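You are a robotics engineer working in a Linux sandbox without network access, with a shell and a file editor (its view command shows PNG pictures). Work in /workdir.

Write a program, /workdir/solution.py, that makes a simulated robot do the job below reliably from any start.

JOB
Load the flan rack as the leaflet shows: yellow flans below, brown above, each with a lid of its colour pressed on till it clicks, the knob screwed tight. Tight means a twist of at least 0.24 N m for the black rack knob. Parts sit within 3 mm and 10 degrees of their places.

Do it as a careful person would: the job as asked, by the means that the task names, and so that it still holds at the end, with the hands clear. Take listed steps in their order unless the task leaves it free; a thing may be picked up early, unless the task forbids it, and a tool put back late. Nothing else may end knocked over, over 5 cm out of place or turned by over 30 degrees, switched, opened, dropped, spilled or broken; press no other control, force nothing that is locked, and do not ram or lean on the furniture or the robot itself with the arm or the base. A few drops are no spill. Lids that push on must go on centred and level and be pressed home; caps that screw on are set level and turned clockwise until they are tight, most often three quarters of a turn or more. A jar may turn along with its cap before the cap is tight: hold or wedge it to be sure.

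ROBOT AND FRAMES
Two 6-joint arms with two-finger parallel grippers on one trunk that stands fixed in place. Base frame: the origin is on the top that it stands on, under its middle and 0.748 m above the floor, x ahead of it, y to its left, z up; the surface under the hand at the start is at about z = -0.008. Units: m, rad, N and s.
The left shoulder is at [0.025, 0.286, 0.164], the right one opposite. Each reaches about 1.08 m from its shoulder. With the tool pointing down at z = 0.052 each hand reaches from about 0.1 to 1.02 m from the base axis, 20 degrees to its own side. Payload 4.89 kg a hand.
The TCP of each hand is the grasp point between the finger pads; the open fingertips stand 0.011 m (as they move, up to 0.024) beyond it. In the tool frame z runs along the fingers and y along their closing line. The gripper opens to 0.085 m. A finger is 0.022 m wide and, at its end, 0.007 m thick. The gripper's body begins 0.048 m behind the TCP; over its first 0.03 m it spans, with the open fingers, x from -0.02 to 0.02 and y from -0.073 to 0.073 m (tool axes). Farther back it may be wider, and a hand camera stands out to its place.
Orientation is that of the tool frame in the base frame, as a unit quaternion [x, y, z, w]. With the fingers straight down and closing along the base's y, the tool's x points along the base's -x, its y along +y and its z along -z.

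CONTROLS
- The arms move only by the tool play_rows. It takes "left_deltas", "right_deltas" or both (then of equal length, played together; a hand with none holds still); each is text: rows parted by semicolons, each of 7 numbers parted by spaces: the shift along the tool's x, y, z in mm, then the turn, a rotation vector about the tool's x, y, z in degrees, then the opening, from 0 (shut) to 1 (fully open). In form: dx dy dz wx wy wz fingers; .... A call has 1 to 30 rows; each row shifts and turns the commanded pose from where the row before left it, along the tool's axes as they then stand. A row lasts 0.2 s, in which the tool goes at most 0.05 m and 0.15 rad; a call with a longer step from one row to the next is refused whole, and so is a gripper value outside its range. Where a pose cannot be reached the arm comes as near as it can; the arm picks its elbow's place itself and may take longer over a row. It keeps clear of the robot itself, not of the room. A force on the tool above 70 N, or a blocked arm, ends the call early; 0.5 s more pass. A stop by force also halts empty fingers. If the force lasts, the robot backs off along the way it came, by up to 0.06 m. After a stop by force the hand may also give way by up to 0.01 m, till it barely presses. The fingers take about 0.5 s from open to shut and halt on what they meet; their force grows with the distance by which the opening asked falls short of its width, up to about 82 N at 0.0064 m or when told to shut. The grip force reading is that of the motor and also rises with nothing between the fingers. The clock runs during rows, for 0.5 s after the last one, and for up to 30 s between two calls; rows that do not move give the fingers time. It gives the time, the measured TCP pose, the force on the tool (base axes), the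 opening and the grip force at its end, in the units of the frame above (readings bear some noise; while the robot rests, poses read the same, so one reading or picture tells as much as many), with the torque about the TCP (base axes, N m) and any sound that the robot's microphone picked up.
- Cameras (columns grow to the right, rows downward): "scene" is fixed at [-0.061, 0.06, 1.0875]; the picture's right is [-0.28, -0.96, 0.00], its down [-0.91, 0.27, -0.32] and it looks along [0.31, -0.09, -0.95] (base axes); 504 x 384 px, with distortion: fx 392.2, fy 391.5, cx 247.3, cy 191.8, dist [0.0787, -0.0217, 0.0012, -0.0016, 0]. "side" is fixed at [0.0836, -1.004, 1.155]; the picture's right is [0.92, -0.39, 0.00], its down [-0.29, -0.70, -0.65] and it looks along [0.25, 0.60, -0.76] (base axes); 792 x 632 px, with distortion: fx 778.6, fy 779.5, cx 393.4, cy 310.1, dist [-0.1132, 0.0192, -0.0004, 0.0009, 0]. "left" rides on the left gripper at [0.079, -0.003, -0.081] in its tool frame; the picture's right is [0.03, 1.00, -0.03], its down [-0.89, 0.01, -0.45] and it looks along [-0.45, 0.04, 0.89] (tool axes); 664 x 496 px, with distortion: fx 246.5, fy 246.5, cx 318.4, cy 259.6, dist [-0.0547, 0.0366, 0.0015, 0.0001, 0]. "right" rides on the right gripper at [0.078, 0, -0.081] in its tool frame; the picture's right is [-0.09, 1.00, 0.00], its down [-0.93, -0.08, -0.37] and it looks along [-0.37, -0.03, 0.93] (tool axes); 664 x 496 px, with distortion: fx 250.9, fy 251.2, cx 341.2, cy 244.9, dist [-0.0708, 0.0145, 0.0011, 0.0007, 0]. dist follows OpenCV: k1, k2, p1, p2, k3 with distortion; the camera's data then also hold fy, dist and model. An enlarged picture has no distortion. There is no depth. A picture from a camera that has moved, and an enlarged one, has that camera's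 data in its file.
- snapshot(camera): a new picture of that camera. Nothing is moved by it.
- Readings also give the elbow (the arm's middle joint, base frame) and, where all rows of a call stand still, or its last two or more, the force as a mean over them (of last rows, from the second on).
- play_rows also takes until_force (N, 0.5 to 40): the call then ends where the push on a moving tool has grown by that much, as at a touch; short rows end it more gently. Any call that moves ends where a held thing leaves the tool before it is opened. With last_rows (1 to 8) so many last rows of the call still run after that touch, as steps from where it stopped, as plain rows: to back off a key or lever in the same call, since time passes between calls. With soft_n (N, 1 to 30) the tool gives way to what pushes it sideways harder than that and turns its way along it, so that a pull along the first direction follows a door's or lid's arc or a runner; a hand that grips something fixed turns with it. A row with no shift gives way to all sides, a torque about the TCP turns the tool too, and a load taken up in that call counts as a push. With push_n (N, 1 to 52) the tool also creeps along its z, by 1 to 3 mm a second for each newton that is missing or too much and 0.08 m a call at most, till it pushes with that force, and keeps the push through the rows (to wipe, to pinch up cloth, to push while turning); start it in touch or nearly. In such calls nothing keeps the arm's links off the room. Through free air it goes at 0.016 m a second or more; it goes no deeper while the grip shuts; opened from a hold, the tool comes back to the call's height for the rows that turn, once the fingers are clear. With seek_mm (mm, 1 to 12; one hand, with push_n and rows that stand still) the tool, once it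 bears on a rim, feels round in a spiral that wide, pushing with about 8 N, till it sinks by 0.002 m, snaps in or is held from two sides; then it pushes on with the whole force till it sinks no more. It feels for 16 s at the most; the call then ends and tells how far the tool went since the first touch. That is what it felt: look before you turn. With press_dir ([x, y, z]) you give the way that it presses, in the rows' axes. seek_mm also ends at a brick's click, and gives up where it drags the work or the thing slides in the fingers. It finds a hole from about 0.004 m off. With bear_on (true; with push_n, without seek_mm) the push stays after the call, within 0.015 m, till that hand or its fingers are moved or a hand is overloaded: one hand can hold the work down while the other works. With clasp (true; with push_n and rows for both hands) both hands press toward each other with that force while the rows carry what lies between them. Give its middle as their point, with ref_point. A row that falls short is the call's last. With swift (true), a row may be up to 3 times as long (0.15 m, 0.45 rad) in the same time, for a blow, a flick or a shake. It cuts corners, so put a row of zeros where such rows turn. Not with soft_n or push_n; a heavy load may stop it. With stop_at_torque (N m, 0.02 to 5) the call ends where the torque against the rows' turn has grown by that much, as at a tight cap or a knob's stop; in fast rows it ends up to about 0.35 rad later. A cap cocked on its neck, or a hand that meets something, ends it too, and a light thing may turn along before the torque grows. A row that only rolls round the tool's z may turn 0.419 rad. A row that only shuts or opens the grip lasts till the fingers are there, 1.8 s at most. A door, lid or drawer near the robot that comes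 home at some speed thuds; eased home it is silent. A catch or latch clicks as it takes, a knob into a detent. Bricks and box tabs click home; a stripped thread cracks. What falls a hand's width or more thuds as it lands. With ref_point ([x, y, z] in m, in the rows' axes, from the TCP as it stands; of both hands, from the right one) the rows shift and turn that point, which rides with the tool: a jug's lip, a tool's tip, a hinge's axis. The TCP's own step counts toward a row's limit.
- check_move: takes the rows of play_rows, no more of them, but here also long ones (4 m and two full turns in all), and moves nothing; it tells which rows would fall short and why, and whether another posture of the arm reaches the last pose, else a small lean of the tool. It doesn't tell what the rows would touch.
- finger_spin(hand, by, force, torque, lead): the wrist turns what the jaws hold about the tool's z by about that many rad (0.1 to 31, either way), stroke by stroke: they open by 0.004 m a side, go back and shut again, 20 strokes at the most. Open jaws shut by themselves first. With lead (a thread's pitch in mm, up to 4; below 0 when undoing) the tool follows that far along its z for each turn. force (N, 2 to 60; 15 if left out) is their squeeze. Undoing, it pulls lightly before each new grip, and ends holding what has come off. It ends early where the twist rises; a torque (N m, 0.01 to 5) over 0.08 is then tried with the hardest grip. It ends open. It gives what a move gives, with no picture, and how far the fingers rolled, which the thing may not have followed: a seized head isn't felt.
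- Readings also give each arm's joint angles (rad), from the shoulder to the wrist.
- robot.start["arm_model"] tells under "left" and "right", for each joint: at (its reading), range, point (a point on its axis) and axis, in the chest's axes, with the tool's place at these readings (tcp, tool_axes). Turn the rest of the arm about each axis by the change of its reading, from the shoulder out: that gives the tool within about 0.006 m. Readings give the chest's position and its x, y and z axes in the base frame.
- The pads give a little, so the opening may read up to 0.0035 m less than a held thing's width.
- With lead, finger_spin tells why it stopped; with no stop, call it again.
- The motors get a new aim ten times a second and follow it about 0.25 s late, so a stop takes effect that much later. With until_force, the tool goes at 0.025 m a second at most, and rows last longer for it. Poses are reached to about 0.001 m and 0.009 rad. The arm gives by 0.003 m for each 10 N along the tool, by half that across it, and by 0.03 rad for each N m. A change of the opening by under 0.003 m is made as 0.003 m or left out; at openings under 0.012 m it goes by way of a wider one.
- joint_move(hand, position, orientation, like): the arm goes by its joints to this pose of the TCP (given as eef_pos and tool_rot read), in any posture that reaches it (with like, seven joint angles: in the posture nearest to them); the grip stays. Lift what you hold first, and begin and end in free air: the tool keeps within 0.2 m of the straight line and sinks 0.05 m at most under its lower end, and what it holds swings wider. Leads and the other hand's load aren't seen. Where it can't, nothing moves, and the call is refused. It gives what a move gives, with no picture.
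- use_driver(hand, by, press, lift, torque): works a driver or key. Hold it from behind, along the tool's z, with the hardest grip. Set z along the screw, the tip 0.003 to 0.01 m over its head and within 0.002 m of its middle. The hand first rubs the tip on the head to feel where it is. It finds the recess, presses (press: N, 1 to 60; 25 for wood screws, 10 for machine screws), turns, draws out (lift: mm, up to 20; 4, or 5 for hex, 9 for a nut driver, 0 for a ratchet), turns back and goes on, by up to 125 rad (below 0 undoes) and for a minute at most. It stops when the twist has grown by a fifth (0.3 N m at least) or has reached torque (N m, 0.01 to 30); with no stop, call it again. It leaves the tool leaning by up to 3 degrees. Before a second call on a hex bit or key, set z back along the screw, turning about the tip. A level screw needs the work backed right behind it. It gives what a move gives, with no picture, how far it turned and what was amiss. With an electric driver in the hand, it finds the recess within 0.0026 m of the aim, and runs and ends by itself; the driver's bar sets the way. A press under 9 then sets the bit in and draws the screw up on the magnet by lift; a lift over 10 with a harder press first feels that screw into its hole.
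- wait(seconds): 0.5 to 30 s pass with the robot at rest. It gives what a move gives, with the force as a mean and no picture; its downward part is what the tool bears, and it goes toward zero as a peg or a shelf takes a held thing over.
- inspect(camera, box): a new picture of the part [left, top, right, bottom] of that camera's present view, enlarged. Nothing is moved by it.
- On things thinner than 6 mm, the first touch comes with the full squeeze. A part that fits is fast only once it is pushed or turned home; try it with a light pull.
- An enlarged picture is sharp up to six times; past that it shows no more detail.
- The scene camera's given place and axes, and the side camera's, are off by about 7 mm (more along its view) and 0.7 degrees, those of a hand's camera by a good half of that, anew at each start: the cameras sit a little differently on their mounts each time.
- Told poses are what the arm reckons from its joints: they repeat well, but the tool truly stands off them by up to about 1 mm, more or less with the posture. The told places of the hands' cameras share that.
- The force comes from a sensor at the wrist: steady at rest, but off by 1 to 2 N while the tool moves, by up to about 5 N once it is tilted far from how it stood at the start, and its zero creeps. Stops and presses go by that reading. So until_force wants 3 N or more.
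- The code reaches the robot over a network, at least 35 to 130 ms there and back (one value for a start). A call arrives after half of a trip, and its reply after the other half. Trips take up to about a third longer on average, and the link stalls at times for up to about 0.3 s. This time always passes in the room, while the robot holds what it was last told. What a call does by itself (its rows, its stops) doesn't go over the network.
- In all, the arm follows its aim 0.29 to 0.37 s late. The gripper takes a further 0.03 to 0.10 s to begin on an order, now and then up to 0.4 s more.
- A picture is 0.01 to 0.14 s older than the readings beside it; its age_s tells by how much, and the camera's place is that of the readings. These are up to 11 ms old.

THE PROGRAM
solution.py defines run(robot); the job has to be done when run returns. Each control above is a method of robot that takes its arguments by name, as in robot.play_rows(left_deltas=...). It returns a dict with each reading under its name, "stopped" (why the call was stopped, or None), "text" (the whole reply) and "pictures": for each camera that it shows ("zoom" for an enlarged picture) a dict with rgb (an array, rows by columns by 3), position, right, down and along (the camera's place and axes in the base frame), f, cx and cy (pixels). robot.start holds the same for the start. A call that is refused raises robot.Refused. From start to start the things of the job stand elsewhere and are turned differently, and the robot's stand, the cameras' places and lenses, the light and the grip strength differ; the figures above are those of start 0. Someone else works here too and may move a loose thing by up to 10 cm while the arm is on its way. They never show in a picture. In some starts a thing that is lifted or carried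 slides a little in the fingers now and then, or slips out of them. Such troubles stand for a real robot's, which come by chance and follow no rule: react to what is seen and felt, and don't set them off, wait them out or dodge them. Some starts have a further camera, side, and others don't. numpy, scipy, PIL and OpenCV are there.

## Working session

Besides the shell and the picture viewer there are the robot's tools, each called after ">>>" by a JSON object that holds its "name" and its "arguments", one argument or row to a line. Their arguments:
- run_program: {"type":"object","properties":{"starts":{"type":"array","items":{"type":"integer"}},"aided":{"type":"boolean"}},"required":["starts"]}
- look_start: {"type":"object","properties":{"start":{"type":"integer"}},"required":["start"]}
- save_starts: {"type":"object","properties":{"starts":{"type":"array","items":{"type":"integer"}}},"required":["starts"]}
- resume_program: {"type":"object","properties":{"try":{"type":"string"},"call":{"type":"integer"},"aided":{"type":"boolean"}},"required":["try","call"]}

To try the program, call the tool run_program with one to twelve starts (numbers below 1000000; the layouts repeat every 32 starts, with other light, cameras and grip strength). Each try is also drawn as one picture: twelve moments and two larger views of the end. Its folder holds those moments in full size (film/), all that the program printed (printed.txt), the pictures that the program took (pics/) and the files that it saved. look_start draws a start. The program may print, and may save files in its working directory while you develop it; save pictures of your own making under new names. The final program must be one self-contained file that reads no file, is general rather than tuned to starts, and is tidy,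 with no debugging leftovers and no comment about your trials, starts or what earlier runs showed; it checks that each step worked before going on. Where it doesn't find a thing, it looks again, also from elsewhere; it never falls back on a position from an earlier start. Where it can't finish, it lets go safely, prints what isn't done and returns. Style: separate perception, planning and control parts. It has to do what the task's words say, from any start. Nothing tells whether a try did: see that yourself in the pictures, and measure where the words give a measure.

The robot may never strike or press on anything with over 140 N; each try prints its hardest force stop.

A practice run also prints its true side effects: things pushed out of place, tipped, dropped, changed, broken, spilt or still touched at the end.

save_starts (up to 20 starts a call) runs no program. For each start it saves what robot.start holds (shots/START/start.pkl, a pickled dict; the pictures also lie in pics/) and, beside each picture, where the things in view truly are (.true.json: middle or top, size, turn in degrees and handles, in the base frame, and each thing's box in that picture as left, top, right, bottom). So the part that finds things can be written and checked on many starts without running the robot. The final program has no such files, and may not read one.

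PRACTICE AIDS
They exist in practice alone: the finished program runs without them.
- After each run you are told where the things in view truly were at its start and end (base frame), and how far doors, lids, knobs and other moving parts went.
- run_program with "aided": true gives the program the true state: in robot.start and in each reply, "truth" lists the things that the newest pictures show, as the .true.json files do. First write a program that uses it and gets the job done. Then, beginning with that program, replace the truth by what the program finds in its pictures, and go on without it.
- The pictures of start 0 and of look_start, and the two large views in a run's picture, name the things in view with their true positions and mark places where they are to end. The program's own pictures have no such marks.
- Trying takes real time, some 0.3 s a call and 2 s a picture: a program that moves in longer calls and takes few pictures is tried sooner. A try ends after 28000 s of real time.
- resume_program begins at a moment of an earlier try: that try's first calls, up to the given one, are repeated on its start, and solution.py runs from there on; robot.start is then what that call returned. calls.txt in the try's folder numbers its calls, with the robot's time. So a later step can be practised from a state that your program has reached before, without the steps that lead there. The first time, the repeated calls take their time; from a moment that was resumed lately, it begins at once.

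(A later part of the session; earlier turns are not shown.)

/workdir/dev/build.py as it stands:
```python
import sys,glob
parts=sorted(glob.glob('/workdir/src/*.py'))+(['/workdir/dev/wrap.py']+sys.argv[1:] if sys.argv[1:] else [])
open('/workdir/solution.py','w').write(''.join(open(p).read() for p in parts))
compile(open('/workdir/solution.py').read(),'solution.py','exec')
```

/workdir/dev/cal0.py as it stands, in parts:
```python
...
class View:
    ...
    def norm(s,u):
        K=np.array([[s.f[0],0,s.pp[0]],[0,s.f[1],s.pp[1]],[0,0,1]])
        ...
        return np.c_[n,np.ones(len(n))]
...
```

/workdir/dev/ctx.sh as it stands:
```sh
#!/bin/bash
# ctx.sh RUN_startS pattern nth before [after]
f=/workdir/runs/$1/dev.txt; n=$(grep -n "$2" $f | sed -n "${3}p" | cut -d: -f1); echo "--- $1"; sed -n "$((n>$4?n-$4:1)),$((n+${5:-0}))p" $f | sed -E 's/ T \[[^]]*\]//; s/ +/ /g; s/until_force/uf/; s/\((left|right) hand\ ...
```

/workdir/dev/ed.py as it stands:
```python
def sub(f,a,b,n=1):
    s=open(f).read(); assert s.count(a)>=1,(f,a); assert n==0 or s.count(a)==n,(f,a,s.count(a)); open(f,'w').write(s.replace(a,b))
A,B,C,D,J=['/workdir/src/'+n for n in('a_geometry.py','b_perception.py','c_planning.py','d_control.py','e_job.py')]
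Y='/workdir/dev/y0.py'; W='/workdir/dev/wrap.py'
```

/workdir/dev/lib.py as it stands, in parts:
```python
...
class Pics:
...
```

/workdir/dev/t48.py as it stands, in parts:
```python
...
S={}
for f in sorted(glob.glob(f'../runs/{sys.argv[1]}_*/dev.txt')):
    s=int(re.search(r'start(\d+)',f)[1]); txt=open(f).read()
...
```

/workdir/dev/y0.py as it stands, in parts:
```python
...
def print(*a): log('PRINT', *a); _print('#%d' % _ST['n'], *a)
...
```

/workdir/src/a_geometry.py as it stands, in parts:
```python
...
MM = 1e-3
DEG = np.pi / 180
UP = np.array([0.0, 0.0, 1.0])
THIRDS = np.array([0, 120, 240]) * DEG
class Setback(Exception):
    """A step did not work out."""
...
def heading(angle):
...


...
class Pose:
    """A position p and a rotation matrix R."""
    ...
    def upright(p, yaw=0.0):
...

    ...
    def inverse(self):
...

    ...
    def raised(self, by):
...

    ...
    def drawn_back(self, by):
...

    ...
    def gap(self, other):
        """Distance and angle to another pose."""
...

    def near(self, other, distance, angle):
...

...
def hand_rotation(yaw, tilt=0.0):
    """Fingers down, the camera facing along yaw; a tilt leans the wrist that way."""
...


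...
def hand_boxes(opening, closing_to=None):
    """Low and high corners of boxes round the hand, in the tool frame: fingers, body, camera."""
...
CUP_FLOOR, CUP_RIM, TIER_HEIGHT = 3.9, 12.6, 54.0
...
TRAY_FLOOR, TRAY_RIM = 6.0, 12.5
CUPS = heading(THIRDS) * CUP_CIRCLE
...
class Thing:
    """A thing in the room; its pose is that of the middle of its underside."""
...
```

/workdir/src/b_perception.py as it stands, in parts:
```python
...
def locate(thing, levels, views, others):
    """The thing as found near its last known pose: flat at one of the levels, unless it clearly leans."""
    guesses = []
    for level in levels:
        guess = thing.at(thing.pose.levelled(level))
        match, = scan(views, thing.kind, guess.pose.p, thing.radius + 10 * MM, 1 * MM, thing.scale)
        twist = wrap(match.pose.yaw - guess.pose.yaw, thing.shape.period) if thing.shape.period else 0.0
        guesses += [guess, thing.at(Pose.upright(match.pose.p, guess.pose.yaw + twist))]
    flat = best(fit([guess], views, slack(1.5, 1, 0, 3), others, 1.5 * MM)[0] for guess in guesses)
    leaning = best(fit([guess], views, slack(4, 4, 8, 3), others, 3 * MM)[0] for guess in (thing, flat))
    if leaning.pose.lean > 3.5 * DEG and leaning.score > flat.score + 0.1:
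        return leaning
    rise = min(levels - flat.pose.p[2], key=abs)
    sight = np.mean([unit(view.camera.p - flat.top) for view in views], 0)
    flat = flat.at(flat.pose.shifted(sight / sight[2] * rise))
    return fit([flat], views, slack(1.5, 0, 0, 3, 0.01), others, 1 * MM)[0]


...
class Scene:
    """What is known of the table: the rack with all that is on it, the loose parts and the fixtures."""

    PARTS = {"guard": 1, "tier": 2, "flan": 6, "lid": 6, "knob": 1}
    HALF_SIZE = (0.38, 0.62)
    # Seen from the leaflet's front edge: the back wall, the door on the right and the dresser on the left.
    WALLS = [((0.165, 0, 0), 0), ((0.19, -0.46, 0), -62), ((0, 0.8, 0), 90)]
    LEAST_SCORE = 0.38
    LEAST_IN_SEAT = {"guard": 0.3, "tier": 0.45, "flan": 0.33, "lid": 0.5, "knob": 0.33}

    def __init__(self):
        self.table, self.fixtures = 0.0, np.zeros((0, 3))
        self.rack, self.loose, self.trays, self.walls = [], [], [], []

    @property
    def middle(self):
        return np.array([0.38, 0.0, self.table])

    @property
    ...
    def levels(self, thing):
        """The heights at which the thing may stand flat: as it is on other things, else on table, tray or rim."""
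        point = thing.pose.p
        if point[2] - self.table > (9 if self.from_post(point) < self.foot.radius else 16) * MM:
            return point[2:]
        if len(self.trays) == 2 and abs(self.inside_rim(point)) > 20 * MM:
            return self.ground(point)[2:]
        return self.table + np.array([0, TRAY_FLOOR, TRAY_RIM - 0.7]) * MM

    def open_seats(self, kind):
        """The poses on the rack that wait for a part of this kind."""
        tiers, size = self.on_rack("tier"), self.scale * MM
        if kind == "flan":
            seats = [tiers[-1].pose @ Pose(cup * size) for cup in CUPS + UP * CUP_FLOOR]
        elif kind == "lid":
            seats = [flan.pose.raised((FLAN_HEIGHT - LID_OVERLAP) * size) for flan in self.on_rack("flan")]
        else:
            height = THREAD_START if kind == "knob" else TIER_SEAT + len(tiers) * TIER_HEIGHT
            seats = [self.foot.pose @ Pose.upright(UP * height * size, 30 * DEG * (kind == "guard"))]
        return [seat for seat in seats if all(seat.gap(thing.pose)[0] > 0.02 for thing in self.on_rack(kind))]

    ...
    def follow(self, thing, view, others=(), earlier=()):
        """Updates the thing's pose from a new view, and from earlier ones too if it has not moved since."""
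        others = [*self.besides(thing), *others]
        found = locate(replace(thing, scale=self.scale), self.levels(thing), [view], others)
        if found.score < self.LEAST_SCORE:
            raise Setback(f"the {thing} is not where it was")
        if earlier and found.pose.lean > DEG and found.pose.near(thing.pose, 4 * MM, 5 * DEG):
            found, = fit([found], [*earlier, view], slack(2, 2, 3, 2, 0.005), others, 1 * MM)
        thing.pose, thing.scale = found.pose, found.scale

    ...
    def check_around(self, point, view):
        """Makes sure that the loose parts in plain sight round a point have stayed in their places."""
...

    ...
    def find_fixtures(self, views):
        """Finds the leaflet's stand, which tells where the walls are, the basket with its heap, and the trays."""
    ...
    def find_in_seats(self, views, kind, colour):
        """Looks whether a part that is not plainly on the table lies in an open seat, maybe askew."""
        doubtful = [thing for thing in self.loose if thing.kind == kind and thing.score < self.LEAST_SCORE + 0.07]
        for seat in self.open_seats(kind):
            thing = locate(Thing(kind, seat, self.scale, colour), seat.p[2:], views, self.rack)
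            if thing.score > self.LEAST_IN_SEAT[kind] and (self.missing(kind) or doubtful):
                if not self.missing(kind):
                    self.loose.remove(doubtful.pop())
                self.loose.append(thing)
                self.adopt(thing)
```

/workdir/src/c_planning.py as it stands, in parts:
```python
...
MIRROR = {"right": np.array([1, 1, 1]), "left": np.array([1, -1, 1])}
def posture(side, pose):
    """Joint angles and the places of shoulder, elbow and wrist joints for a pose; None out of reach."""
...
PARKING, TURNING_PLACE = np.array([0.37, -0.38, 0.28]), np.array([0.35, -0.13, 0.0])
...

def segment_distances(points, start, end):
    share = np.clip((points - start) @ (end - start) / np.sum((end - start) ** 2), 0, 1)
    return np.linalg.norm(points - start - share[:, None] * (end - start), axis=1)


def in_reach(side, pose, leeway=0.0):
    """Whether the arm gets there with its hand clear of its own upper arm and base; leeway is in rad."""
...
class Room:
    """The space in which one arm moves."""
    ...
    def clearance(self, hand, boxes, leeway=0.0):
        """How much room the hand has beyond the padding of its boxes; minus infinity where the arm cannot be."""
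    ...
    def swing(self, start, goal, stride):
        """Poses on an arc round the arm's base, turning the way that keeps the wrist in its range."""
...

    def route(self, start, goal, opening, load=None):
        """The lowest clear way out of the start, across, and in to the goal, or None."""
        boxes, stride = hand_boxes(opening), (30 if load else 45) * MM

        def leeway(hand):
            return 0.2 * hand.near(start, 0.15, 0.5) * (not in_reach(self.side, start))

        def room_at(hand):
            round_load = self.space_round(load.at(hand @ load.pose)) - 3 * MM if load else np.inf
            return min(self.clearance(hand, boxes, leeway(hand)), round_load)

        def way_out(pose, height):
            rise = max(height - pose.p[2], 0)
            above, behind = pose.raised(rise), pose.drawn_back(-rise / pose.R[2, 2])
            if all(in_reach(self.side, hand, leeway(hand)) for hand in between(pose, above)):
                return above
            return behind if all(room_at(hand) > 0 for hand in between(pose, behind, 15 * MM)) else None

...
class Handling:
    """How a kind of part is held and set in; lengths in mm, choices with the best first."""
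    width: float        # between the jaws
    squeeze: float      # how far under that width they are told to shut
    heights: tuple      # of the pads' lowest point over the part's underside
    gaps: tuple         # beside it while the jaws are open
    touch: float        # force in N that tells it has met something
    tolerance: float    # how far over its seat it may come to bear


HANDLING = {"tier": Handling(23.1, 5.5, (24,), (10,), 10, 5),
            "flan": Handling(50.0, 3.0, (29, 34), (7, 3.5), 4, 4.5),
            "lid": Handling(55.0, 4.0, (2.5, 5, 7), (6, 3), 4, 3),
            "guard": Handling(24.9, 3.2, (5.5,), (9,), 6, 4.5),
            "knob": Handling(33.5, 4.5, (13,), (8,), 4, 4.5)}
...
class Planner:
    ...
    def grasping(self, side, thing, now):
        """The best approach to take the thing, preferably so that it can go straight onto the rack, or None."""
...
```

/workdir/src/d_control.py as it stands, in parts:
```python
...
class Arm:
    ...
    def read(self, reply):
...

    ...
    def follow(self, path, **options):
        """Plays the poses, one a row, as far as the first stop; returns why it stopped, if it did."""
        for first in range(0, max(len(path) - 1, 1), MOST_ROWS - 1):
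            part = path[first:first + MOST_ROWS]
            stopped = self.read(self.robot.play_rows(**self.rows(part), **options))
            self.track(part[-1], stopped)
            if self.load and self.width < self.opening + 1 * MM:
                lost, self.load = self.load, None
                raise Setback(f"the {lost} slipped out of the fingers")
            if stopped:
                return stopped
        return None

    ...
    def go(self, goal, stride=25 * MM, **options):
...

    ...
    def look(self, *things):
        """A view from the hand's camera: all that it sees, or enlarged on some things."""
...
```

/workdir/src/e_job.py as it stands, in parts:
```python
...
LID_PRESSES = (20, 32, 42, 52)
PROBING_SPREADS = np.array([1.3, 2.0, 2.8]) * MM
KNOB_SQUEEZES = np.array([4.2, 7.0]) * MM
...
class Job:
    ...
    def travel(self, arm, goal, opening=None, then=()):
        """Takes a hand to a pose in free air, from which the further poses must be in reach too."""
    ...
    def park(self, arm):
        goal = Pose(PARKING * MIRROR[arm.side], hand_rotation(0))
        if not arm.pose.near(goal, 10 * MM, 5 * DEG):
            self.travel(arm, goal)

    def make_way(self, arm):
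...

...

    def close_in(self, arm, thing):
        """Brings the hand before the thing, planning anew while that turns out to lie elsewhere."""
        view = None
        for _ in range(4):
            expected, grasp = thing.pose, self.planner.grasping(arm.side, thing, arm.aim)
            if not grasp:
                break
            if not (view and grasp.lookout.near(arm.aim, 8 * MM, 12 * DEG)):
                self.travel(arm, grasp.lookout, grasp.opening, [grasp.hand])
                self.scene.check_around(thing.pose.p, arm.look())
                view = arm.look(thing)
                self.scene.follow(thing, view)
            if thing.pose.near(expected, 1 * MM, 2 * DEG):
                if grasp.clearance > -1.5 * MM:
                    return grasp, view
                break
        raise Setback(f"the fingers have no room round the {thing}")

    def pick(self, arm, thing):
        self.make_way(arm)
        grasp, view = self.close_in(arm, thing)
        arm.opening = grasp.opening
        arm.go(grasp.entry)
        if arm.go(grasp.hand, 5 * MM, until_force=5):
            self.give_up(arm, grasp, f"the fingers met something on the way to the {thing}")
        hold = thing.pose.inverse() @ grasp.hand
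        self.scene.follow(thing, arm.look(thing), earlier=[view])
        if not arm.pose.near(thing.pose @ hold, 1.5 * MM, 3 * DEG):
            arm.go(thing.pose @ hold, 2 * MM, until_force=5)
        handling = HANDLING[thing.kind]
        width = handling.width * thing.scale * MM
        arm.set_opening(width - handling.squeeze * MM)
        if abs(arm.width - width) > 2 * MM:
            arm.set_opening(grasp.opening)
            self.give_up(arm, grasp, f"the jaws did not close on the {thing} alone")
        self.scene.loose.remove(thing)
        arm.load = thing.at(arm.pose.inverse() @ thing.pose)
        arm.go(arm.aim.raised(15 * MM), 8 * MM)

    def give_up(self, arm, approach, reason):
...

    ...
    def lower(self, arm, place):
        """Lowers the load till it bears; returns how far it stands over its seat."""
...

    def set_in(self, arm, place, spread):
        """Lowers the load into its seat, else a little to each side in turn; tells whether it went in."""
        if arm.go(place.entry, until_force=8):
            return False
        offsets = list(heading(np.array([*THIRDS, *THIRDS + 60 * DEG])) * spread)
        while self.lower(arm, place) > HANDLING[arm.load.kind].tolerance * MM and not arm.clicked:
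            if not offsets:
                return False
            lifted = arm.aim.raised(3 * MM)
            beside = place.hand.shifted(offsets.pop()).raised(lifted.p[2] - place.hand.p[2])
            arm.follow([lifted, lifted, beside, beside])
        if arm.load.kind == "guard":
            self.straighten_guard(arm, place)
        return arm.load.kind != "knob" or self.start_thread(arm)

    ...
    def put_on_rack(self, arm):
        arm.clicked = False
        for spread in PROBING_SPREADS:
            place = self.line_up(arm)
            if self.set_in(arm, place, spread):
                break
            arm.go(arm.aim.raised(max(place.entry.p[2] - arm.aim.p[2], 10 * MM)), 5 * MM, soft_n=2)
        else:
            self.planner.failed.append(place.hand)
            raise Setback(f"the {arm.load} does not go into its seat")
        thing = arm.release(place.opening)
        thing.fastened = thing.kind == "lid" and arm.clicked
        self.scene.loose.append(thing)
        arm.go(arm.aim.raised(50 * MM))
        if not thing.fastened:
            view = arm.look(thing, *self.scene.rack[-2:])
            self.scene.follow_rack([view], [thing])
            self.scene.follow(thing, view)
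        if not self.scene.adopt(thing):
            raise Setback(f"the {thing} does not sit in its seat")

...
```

View /workdir/dev/m.png

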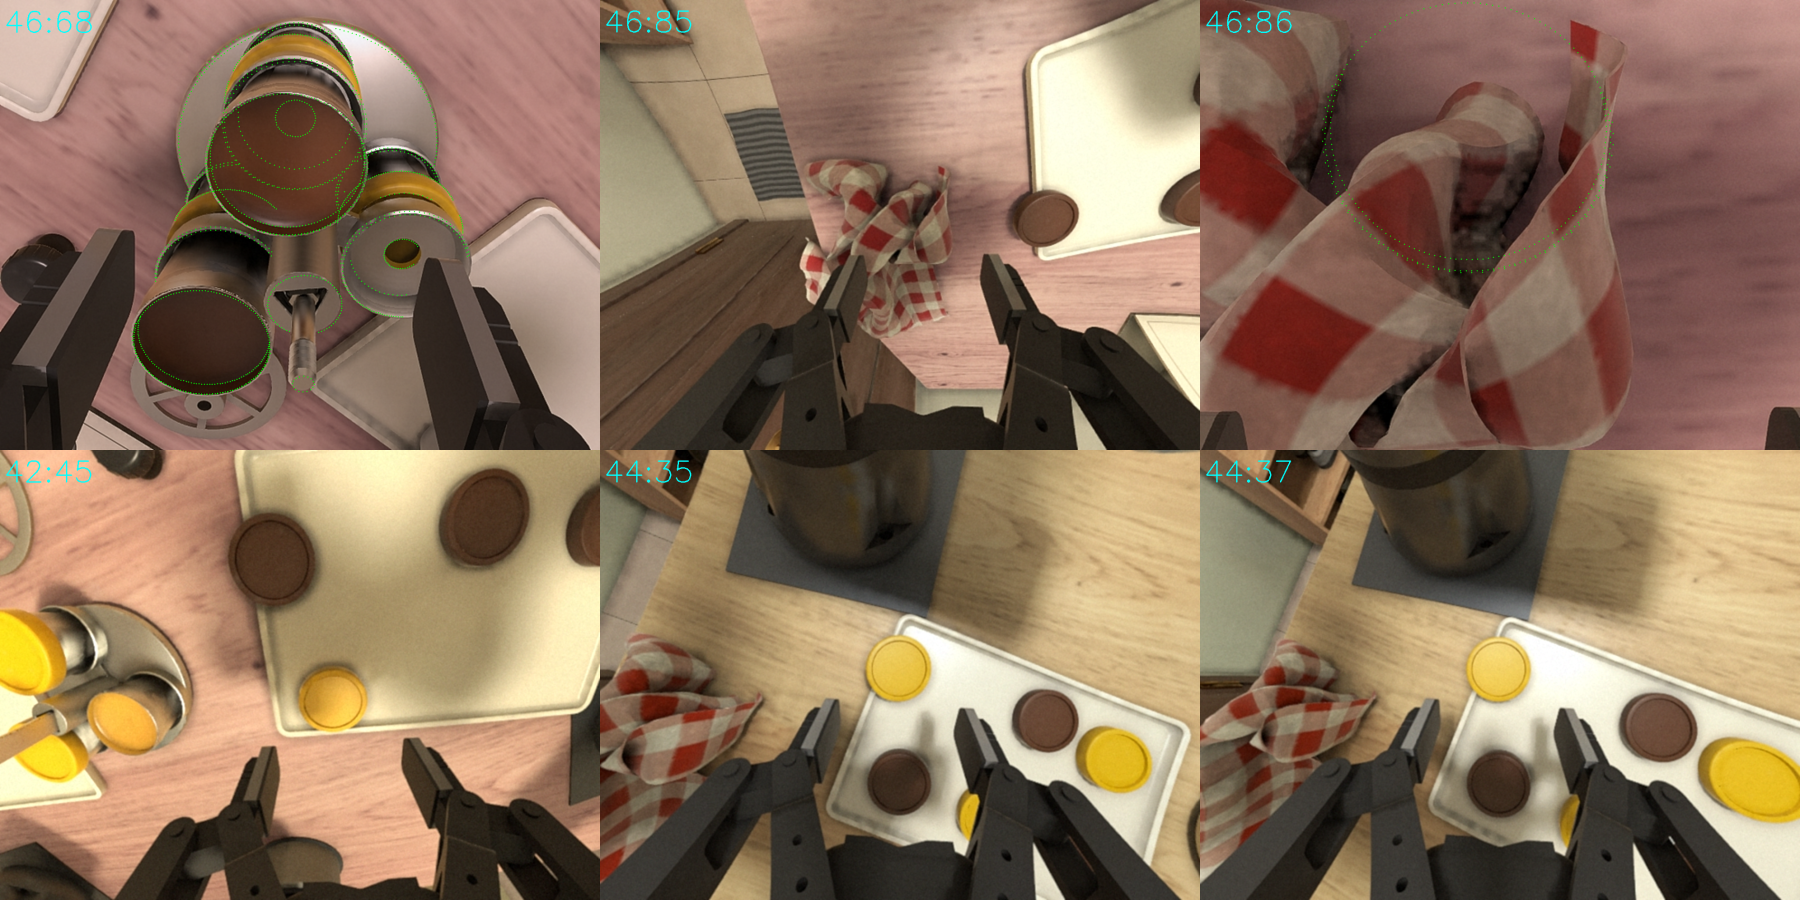

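```bash
cd /workdir/dev && export OMP_NUM_THREADS=1 OPENBLAS_NUM_THREADS=1 && grep "  yellow lid (" ../runs/033_start42/dev.txt; cat >> lib.py <<'EOF'
def scene_at(run,k):
    txt=open(f'/workdir/runs/{run}/dev.txt').read(); P=Pics(run)
    m=list(re.finditer(r'  RACK .*\n(?:.*\n)*?  STOCK table (\S+) scale (\S+).*\n((?:      .*\n)+)',txt))[k]
    V=[P[int(i)] for i in re.findall(r' pic (\d+)',txt[:m.start()])[-10:]]
    sc=Scene(); sc.table=float(m[1])*MM; sc.find_fixtures(V)
    for r,c,kind,x,y,z,w in re.findall(r' ([R ]) (\w+ )?(\w+) \((\S+) (\S+) (\S+) y(\S+) l',m[3]):
        (sc.rack if r=='R' else sc.loose).append(Thing(kind,Pose.upright(np.array([x,y,z],float)*MM,float(w)*DEG),float(m[2]),c.strip()))
    return sc,V
def hp(x,y,z,yaw,t): return Pose(np.array([x,y,z])*MM,hand_rotation(yaw*DEG,t*DEG))
EOF
grep -E '^#(108|109|110) ' ../runs/033_start40/dev.txt | cut -c1-400
```

```text
        yellow lid (177.8 -294.8 4.6 y-0.0 l0.0) 0.67
        yellow lid (207.7 -210.7 4.6 y-0.0 l0.0) 0.66
        yellow lid (201.2 -127.6 4.6 y0.0 l0.0) 0.59
        yellow lid (214.7 -183.5 4.6 y-0.0 l0.0) 0.65
#109 t202  left=12 (318.2 -73.8 260.0 y150.0 t20.1) F [0.8 0.  1.5] T [-0.03  0.04  0.01] w85.3 g0  
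#110 pic 32 left f718
```

```bash
cd /workdir/dev && export OMP_NUM_THREADS=1 OPENBLAS_NUM_THREADS=1 && cat > t49.py <<'EOF'
from lib import *
sc,V=scene_at('033_start40',1)
room=Room(sc,'left'); B=hand_boxes(.085)
start=hp(318.2,-73.8,260,150,-20); goal=hp(474.5,362.5,49,93.7,40).drawn_back(.065)
t=time.time(); print(room.route(start,goal,.085) is not None, time.time()-t)
for p in (start,goal):
    print(posture('left',p)[0],[round(room.clearance(p.raised(h),B)/MM,1) for h in np.arange(0,.25,.04)])
park=Pose(PARKING*MIRROR['left'],hand_rotation(0))
print(room.route(start,park,.085) is not None, room.route(park,goal,.085) is not None)
a,b=start,goal.raised(start.p[2]-goal.p[2])
print([round(room.clearance(h,B)/MM) if in_reach('left',h) else None for h in room.swing(a,b,.045) if room.clearance(h,B)>-1 or not in_reach('left',h)])
EOF
python t49.py
```

```text
False 1.901343822479248
[ 0.8   0.31  1.38  1.36  1.48 -2.88] [np.float64(20.0), np.float64(20.0), np.float64(20.0), np.float64(20.0), np.float64(20.0), np.float64(20.0), np.float64(20.0)]
[-0.65  0.05  2.25  1.87  1.01  0.85] [np.float64(20.0), np.float64(20.0), np.float64(20.0), np.float64(20.0), np.float64(20.0), np.float64(20.0), np.float64(20.0)]
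True True
[20, 20, 20, 20, 20, 20, 20, 20, 20, 20, 20, 20, 20, 20, 20, 20, 20, 20, 20, 20, 20, 20, 20, 20, 20, 20, 20, 20, 20, 20]
```

```bash
cd /workdir/dev && export OMP_NUM_THREADS=1 OPENBLAS_NUM_THREADS=1 && cat >> t49.py <<'EOF'
for h in room.swing(a,b,.015):
    if room.clearance(h,B)<.012: print(h.p,posture('left',h)[0],in_reach('left',h),room.clearance(h,B))
EOF
python t49.py | tail -n +6
```

```text
[0.49 0.24 0.26] [ 0.13  0.1   1.64  1.41  1.6  -0.08] True -inf
[0.49 0.25 0.26] [ 0.09  0.1   1.63  1.38  1.57 -0.01] True -inf
[0.49 0.26 0.26] [0.05 0.1  1.63 1.36 1.55 0.06] True -inf
[0.49 0.27 0.26] [0.01 0.1  1.64 1.34 1.52 0.13] True -inf
[0.49 0.28 0.26] [-0.04  0.1   1.64  1.32  1.48  0.2 ] True -inf
[0.49 0.29 0.26] [-0.08  0.09  1.65  1.31  1.45  0.26] True -inf
[0.49 0.3  0.26] [-0.13  0.08  1.66  1.3   1.41  0.32] True -inf
[0.49 0.31 0.26] [-0.18  0.07  1.68  1.3   1.38  0.38] True -inf
[0.49 0.32 0.26] [-0.23  0.06  1.7   1.29  1.34  0.43] True -inf
[0.49 0.33 0.26] [-0.28  0.04  1.72  1.29  1.3   0.49] True -inf
[0.48 0.34 0.26] [-0.33  0.02  1.75  1.3   1.26  0.54] True -inf
[0.48 0.35 0.26] [-0.38  0.    1.78  1.3   1.22  0.59] True -inf
[0.48 0.37 0.26] [-0.43 -0.03  1.81  1.31  1.18  0.64] True -inf
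[0.48 0.38 0.26] [-0.49 -0.05  1.85  1.33  1.13  0.7 ] True -inf
[0.48 0.38 0.26] [-0.54 -0.09  1.89  1.34  1.09  0.75] True -inf
[0.47 0.39 0.26] [-0.6  -0.12  1.93  1.36  1.05  0.8 ] True -inf
```

```bash
cd /workdir/dev && export OMP_NUM_THREADS=1 OPENBLAS_NUM_THREADS=1 && cat > e1.py <<'EOF'
from ed import *
sub(B,'''    if leaning.pose.lean > 3.5 * DEG and leaning.score > flat.score + 0.1:
        return leaning
    rise = min(levels - flat.pose.p[2], key=abs)
''','''    rise = min(levels - flat.pose.p[2], key=abs)
    on_rim = flat.pose.p[2] + rise > levels.min() + (TRAY_FLOOR + 1) * MM
    if leaning.pose.lean > 3.5 * DEG and leaning.score > flat.score + (0.01 if on_rim else 0.1):
        return leaning
''')
sub(B,'''        if found.score < self.LEAST_SCORE:
            raise Setback(f"the {thing} is not where it was")
        if earlier''','''        if found.score < self.LEAST_SCORE + (0.14 if found.pose.gap(thing.pose)[0] > 10 * MM else 0):
            raise Setback(f"the {thing} is not where it was")
        if earlier''')
sub(B,'''    LEAST_IN_SEAT = {"guard": 0.3, "tier": 0.45, "flan": 0.33, "lid": 0.5, "knob": 0.33}
''','''    LEAST_IN_SEAT = {"guard": 0.3, "tier": 0.45, "flan": 0.33, "lid": 0.5, "knob": 0.33}
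    PLAIN_ON_TABLE = {"guard": 0.55, "tier": 0.52, "flan": 0.58, "lid": 0.46, "knob": 0.65}
''')
sub(B,'thing.score < self.LEAST_SCORE + 0.07]','thing.score < self.PLAIN_ON_TABLE[kind]]')
sub(C,'''    tolerance: float    # how far over its seat it may come to bear
''','''    tolerance: float    # how far over its seat it may come to bear at the first try
''')
sub(C,'''(10,), 10, 5),''','''(10,), 10, 4.5),''')
sub(C,'''(7, 3.5), 4, 4.5),''','''(7, 3.5), 4, 3),''')
sub(C,'''Handling(24.9, 3.2, (5.5,)''','''Handling(24.0, 3.4, (5.5,)''')
sub(C,'''def segment_distances(''','''def parking_pose(side):
    return Pose(PARKING * MIRROR[side], hand_rotation(0))


def segment_distances(''')
sub(C,'''    def route(self, start, goal, opening, load=None):
        """The lowest clear way''','''    def route(self, start, goal, opening, load=None):
        """A clear way to the goal, by way of the parking place if there is no direct one, or None."""
        for stops in ([start, goal], [start, parking_pose(self.side), goal]):
            legs = [self.crossing(a, b, opening, load) for a, b in zip(stops, stops[1:])]
            if all(legs):
                return sum(legs, [])
        return None

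    def crossing(self, start, goal, opening, load):
        """The lowest clear way''')
sub(J,'''        goal = Pose(PARKING * MIRROR[arm.side], hand_rotation(0))
        if not arm.pose.near(goal, 10 * MM, 5 * DEG):
            self.travel(arm, goal)
''','''        if not arm.pose.near(parking_pose(arm.side), 10 * MM, 5 * DEG):
            self.travel(arm, parking_pose(arm.side))
''')
s=open(J).read()
a=s.index('    def close_in(self'); b=s.index('        handling = HANDLING[thing.kind]\n        width')
s=s[:a]+'''    def close_in(self, arm, thing):
        """Brings the hand before the thing, planning anew while that turns out to lie elsewhere.

        Returns the approach, the hand's pose in the thing's frame, and the last view.
        """
        view = None
        for allowance in (1, 2, 4, 6):
            expected, grasp = thing.pose, self.planner.grasping(arm.side, thing, arm.aim)
            if not grasp:
                break
            if not (view and grasp.lookout.near(arm.aim, 8 * MM, 12 * DEG)):
                self.travel(arm, grasp.lookout, grasp.opening, [grasp.hand])
                self.scene.check_around(thing.pose.p, arm.look())
                view = arm.look(thing)
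                self.scene.follow(thing, view)
            if thing.pose.near(expected, allowance * MM, 2 * allowance * DEG) and grasp.clearance > -1.5 * MM:
                return grasp, expected.inverse() @ grasp.hand, view
        raise Setback(f"the fingers have no room round the {thing}")

    def pick(self, arm, thing):
        self.make_way(arm)
        grasp, hold, view = self.close_in(arm, thing)
        arm.opening = grasp.opening
        arm.go(grasp.entry)
        if arm.go(grasp.hand, 5 * MM, until_force=5):
            self.give_up(arm, grasp, f"the fingers met something on the way to the {thing}")
        self.scene.follow(thing, arm.look(thing), earlier=[view])
        if not arm.pose.near(thing.pose @ hold, 12 * MM, 20 * DEG):
            self.give_up(arm, grasp, f"the {thing} does not lie between the fingers")
        if not arm.pose.near(thing.pose @ hold, 1.5 * MM, 3 * DEG):
            arm.go(thing.pose @ hold, 2 * MM, until_force=5)
'''+s[b:]
open(J,'w').write(s)
sub(J,'''    def set_in(self, arm, place, spread):''','''    def set_in(self, arm, place, allowance):''')
sub(J,'''        offsets = list(heading(np.array([*THIRDS, *THIRDS + 60 * DEG])) * spread)
        while self.lower(arm, place) > HANDLING[arm.load.kind].tolerance * MM and not arm.clicked:
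''','''        offsets = list(heading(np.array([*THIRDS, *THIRDS + 60 * DEG])) * (PROBING_SPREAD + allowance))
        while self.lower(arm, place) > HANDLING[arm.load.kind].tolerance * MM + allowance and not arm.clicked:
''')
sub(J,'''        for spread in PROBING_SPREADS:''','''        for allowance in (0, 0.7 * MM, 1.5 * MM):''')
sub(J,'''self.set_in(arm, place, spread)''','''self.set_in(arm, place, allowance)''')
sub(J,'''PROBING_SPREADS = np.array([1.3, 2.0, 2.8]) * MM''','''PROBING_SPREAD = 1.3 * MM''')
EOF
python e1.py; python t49.py | head -1; ./ctx.sh 033_start42 'lowered to 3.1' 1 5 12;  ./ctx.sh 033_start35 'lowered to 3.7' 1 5 6; ./ctx.sh 033_start46 'lowered to 4.2' 1 5 6
```

```text
True 1.9901401996612549
--- 033_start42
 held guard moved [-0.04 -0.79 5.45] turn [ 0. 0. -2.1] score 0.70
 rack (283.9 34.3 -1.4 y-4.1 l0.0) 0.56
 place (283.2 34.2 150.1 y-26.0 t0.2) op 42 cl 14.1 seat (283.9 34.3 115.0 y25.9 l0.0) held [-0.64 0.37 35.1 ]
#409 t746 left=4 uf=8 (282.9 35.1 185.0 y-25.9 t0.2) F [ 0.4 -0.8 -0.1] w22.4 g18 
#410 t749 left=15 uf=6 soft_n=1.2 (283.3 34.5 153.2 y-26.4 t0.6) F [ 0.7 -0.4 0.6] w22.4 g17 STOP<row 13 : touch ~> 
 lowered to 3.1
#411 pic 108 left f661
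 locate guard (284.1 34.2 115.0 y25.7 l0.0) moved [ 0.12 -0. -3.07] dyaw 0.1 score 0.71 sc 0.979
#412 t750 left=1 (283.3 34.6 153.2 y-26.4 t0.6) F [0.5 0.1 0.1] w42.0 g0 
#413 t752 left=3 (283.0 34.7 203.8 y-26.4 t0.6) F [ 0.6 -0.3 -1. ] w42.0 g0 
#414 pic 109 left f634
 rack (284.1 34.2 -1.4 y-4.0 l0.0) 0.49
 locate guard (282.6 34.9 118.1 y25.3 l0.0) moved [-1.44 0.73 0. ] dyaw -0.3 score 0.64 sc 0.962
 grasp knob right (398.6 -84.5 35.2 y-0.0 t0.0) op 49 cl 18.9 cost 1.0
 grasp knob left (398.6 -84.5 35.2 y-30.0 t0.0) op 49 cl 11.6 cost 1.2
== PICK knob right (398.6 -84.5 -1.4 y-0.0 l0.0) cpu 114
#416 t757 left=15 (370.3 379.1 280.3 y-0.3 t0.0) F [ 0.3 -0.6 -0.4] w42.0 g0 
 grasp knob right (398.6 -84.5 35.2 y-0.0 t0.0) op 49 cl 18.9 cost 1.0
--- 033_start35
 held brown flan moved [-0.04 0.17 0. ] turn [ 0.05 -0.22 0. ] score 0.84
 rack (286.2 -61.3 -0.6 y133.5 l0.0) 0.68
 place (329.8 -50.8 118.1 y0.1 t0.2) op 63 cl 20.0 seat (328.7 -50.8 67.9 y0.0 l0.0) held [ 1.18 0.14 50.15]
#232 t443 left=4 uf=8 (330.1 -50.8 129.6 y0.1 t0.3) F [ 1.3 -0.1 -0.3] w49.2 g19 
#233 t445 left=10 uf=4 soft_n=1 (330.0 -51.1 121.8 y0.1 t0.3) F [ 1.4 -0.1 -0.3] w49.2 g18 STOP<row 7 : touch ~> 
 lowered to 3.7
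#234 t446 left=1 (329.9 -51.2 122.1 y0.1 t0.3) F [1. 0.1 0.3] w63.4 g0 
#235 t448 left=3 (329.9 -51.1 171.9 y0.1 t0.3) F [0.9 0.3 0.9] w63.4 g0 
#236 pic 62 left f479
 rack (286.0 -61.2 -0.6 y132.4 l0.0) 0.63
 locate brown flan (327.3 -51.3 71.6 y-0.0 l0.0) moved [-1.69 -0.12 0. ] dyaw 0.0 score 0.72 sc 0.963
 grasp brown flan left (320.5 153.4 55.7 y0.0 t0.0) op 63 cl 20.0 cost 1.3
--- 033_start46
 held yellow flan moved [-0.14 0.03 0.03] turn [ 0.16 0.17 -0. ] score 0.85
 rack (257.7 -26.4 -6.2 y113.7 l0.0) 0.60
 place (240.1 14.2 60.1 y89.9 t0.3) op 64 cl 7.4 seat (239.9 14.0 9.1 y-140.0 l0.0) held [ 0.32 -0. 50.97]
#123 t234 left=4 uf=8 (240.6 14.3 72.8 y90.0 t0.5) F [ 0. 0.5 -0.4] w49.6 g16 
#124 t236 left=10 uf=4 soft_n=1 (240.4 14.6 64.3 y90.0 t0.5) F [-0.2 0.4 -1.1] w49.6 g16 STOP<row 7 : touch ~> 
 lowered to 4.2
#125 t237 left=1 (240.4 14.6 64.5 y90.0 t0.5) F [-0.2 0.7 -0.3] w64.0 g0 
#126 t239 left=3 (240.5 14.9 114.4 y90.0 t0.4) F [ 0.1 0.4 -0.3] w64.0 g0 
#127 pic 36 left f471
 rack (257.7 -26.1 -6.2 y113.2 l0.0) 0.54
 locate yellow flan (240.5 12.8 13.3 y-139.9 l0.0) moved [ 0.36 -1.76 0. ] dyaw 0.0 score 0.68 sc 0.979
 grasp yellow lid right (210.5 -206.8 25.2 y-10.0 t28.0) op 67 cl 2.0 cost 7.0
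```

```bash
cd /workdir/dev && export OMP_NUM_THREADS=1 OPENBLAS_NUM_THREADS=1 && cat > e1.py <<'EOF'
from ed import *
sub(B,'''        """The heights at which the thing may stand flat: as it is on other things, else on table, tray or rim."""
''','''        """The heights at which the thing may stand flat: on other things or in a seat, else on table, tray or rim."""
''')
sub(B,'''            return point[2:]
''','''            seats = [seat for seat in self.open_seats(thing.kind) if 1.5 * MM < seat.gap(thing.pose)[0] < 7 * MM]
            return np.array([pose.p[2] for pose in (thing.pose, *seats)])
''')
sub(B,'''            seats = [tiers[-1].pose @ Pose(cup * size) for cup in CUPS + UP * CUP_FLOOR]
''','''            seats = [tier.pose @ Pose(cup * size) for tier in tiers[-1:] for cup in CUPS + UP * CUP_FLOOR]
''')
EOF
python e1.py; cat > t50.py <<'EOF'
from lib import *
for f in sorted(glob.glob(f'../runs/{sys.argv[1]}_*/dev.txt')):
    txt=open(f).read()
    for blk in txt.split('== PICK ')[1:]:
        if 'slipped out' not in blk: continue
        name=blk[:blk.index('(')].rsplit(' ',2)[0]; p=np.array(re.search(r'\((\S+) (\S+) (\S+)',blk).groups(),float)
        L=re.findall(r'#\d+ t(\d+) .*?\((\S+) (\S+) (\S+) y\S+ t(\S+)\).* w(\S+) g(\d+)',blk[:blk.index('slipped out')]); L=np.array(L,float)
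        g=L[(L[:,6]>8).argmax()]; after=re.findall(r'        %s \((\S+) (\S+) (\S+) y\S+ l(\S+)\)'%name,blk); after=np.array(after,float).reshape(-1,4)
        k=np.linalg.norm(after[:,:2]-L[-1,1:3],axis=1).argmin() if len(after) else None
        print(f.split('/')[2],name,'g%d tilt %d dt %d moved'%(g[6],g[4],L[-1,0]-g[0]),(L[-1,1:4]-g[1:4]).round(),'landed',(after[k]-[*p,0]).round() if k is not None else None)
EOF
python t50.py '0[23]?'
```

```text
020_start0 yellow flan g23 tilt 13 dt 3 moved [ 10. -18.  76.] landed [ 2. -0.  0.  0.]
021_start11 brown lid g19 tilt 0 dt 57 moved [-93. 350. 176.] landed [ 31. 271.   0.   0.]
022_start21 yellow flan g17 tilt 0 dt 3 moved [  8. -12.  94.] landed [1. 0. 0. 0.]
022_start4 brown flan g22 tilt 0 dt 4 moved [  56. -144.   78.] landed None
023_start7 guard g17 tilt 0 dt 3 moved [ -4.  -1. 118.] landed [1. 0. 0. 0.]
023_start9 brown flan g17 tilt 0 dt 1 moved [-1.  0. 15.] landed [-0.  0.  0.  0.]
028_start16 yellow lid g0 tilt 0 dt 17 moved [-114. -696. -238.] landed [-50. -44.   0.   0.]
028_start16 tier g24 tilt 0 dt 4 moved [-14.  39. 179.] landed [4. 2. 0. 0.]
028_start16 guard g19 tilt 0 dt 3 moved [ -1.  -0. 101.] landed [-1. -0.  0.  0.]
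028_start23 guard g17 tilt 0 dt 3 moved [ -0.   0. 132.] landed [-1. -0.  0.  0.]
030_start0 tier g63 tilt 0 dt 3 moved [ -0.   0. 135.] landed [-360.  322.   47.    5.]
030_start37 yellow flan g20 tilt 0 dt 3 moved [  1.  -3. 115.] landed [-6.  8.  0.  0.]
030_start37 brown flan g20 tilt 15 dt 3 moved [  0.  -0. 175.] landed [ 0. -1.  0.  0.]
030_start58 tier g31 tilt 40 dt 4 moved [ -0.  -0. 139.] landed [-1.  7.  0.  0.]
033_start33 yellow flan g24 tilt 0 dt 2 moved [-0.  0. 14.] landed [-1. -0.  0.  0.]
033_start47 yellow flan g21 tilt 0 dt 2 moved [ 0. -0. 15.] landed [0. 0. 0. 0.]
```

```bash
cd /workdir && python dev/build.py dev/y0.py
```

```text
(no output)
```

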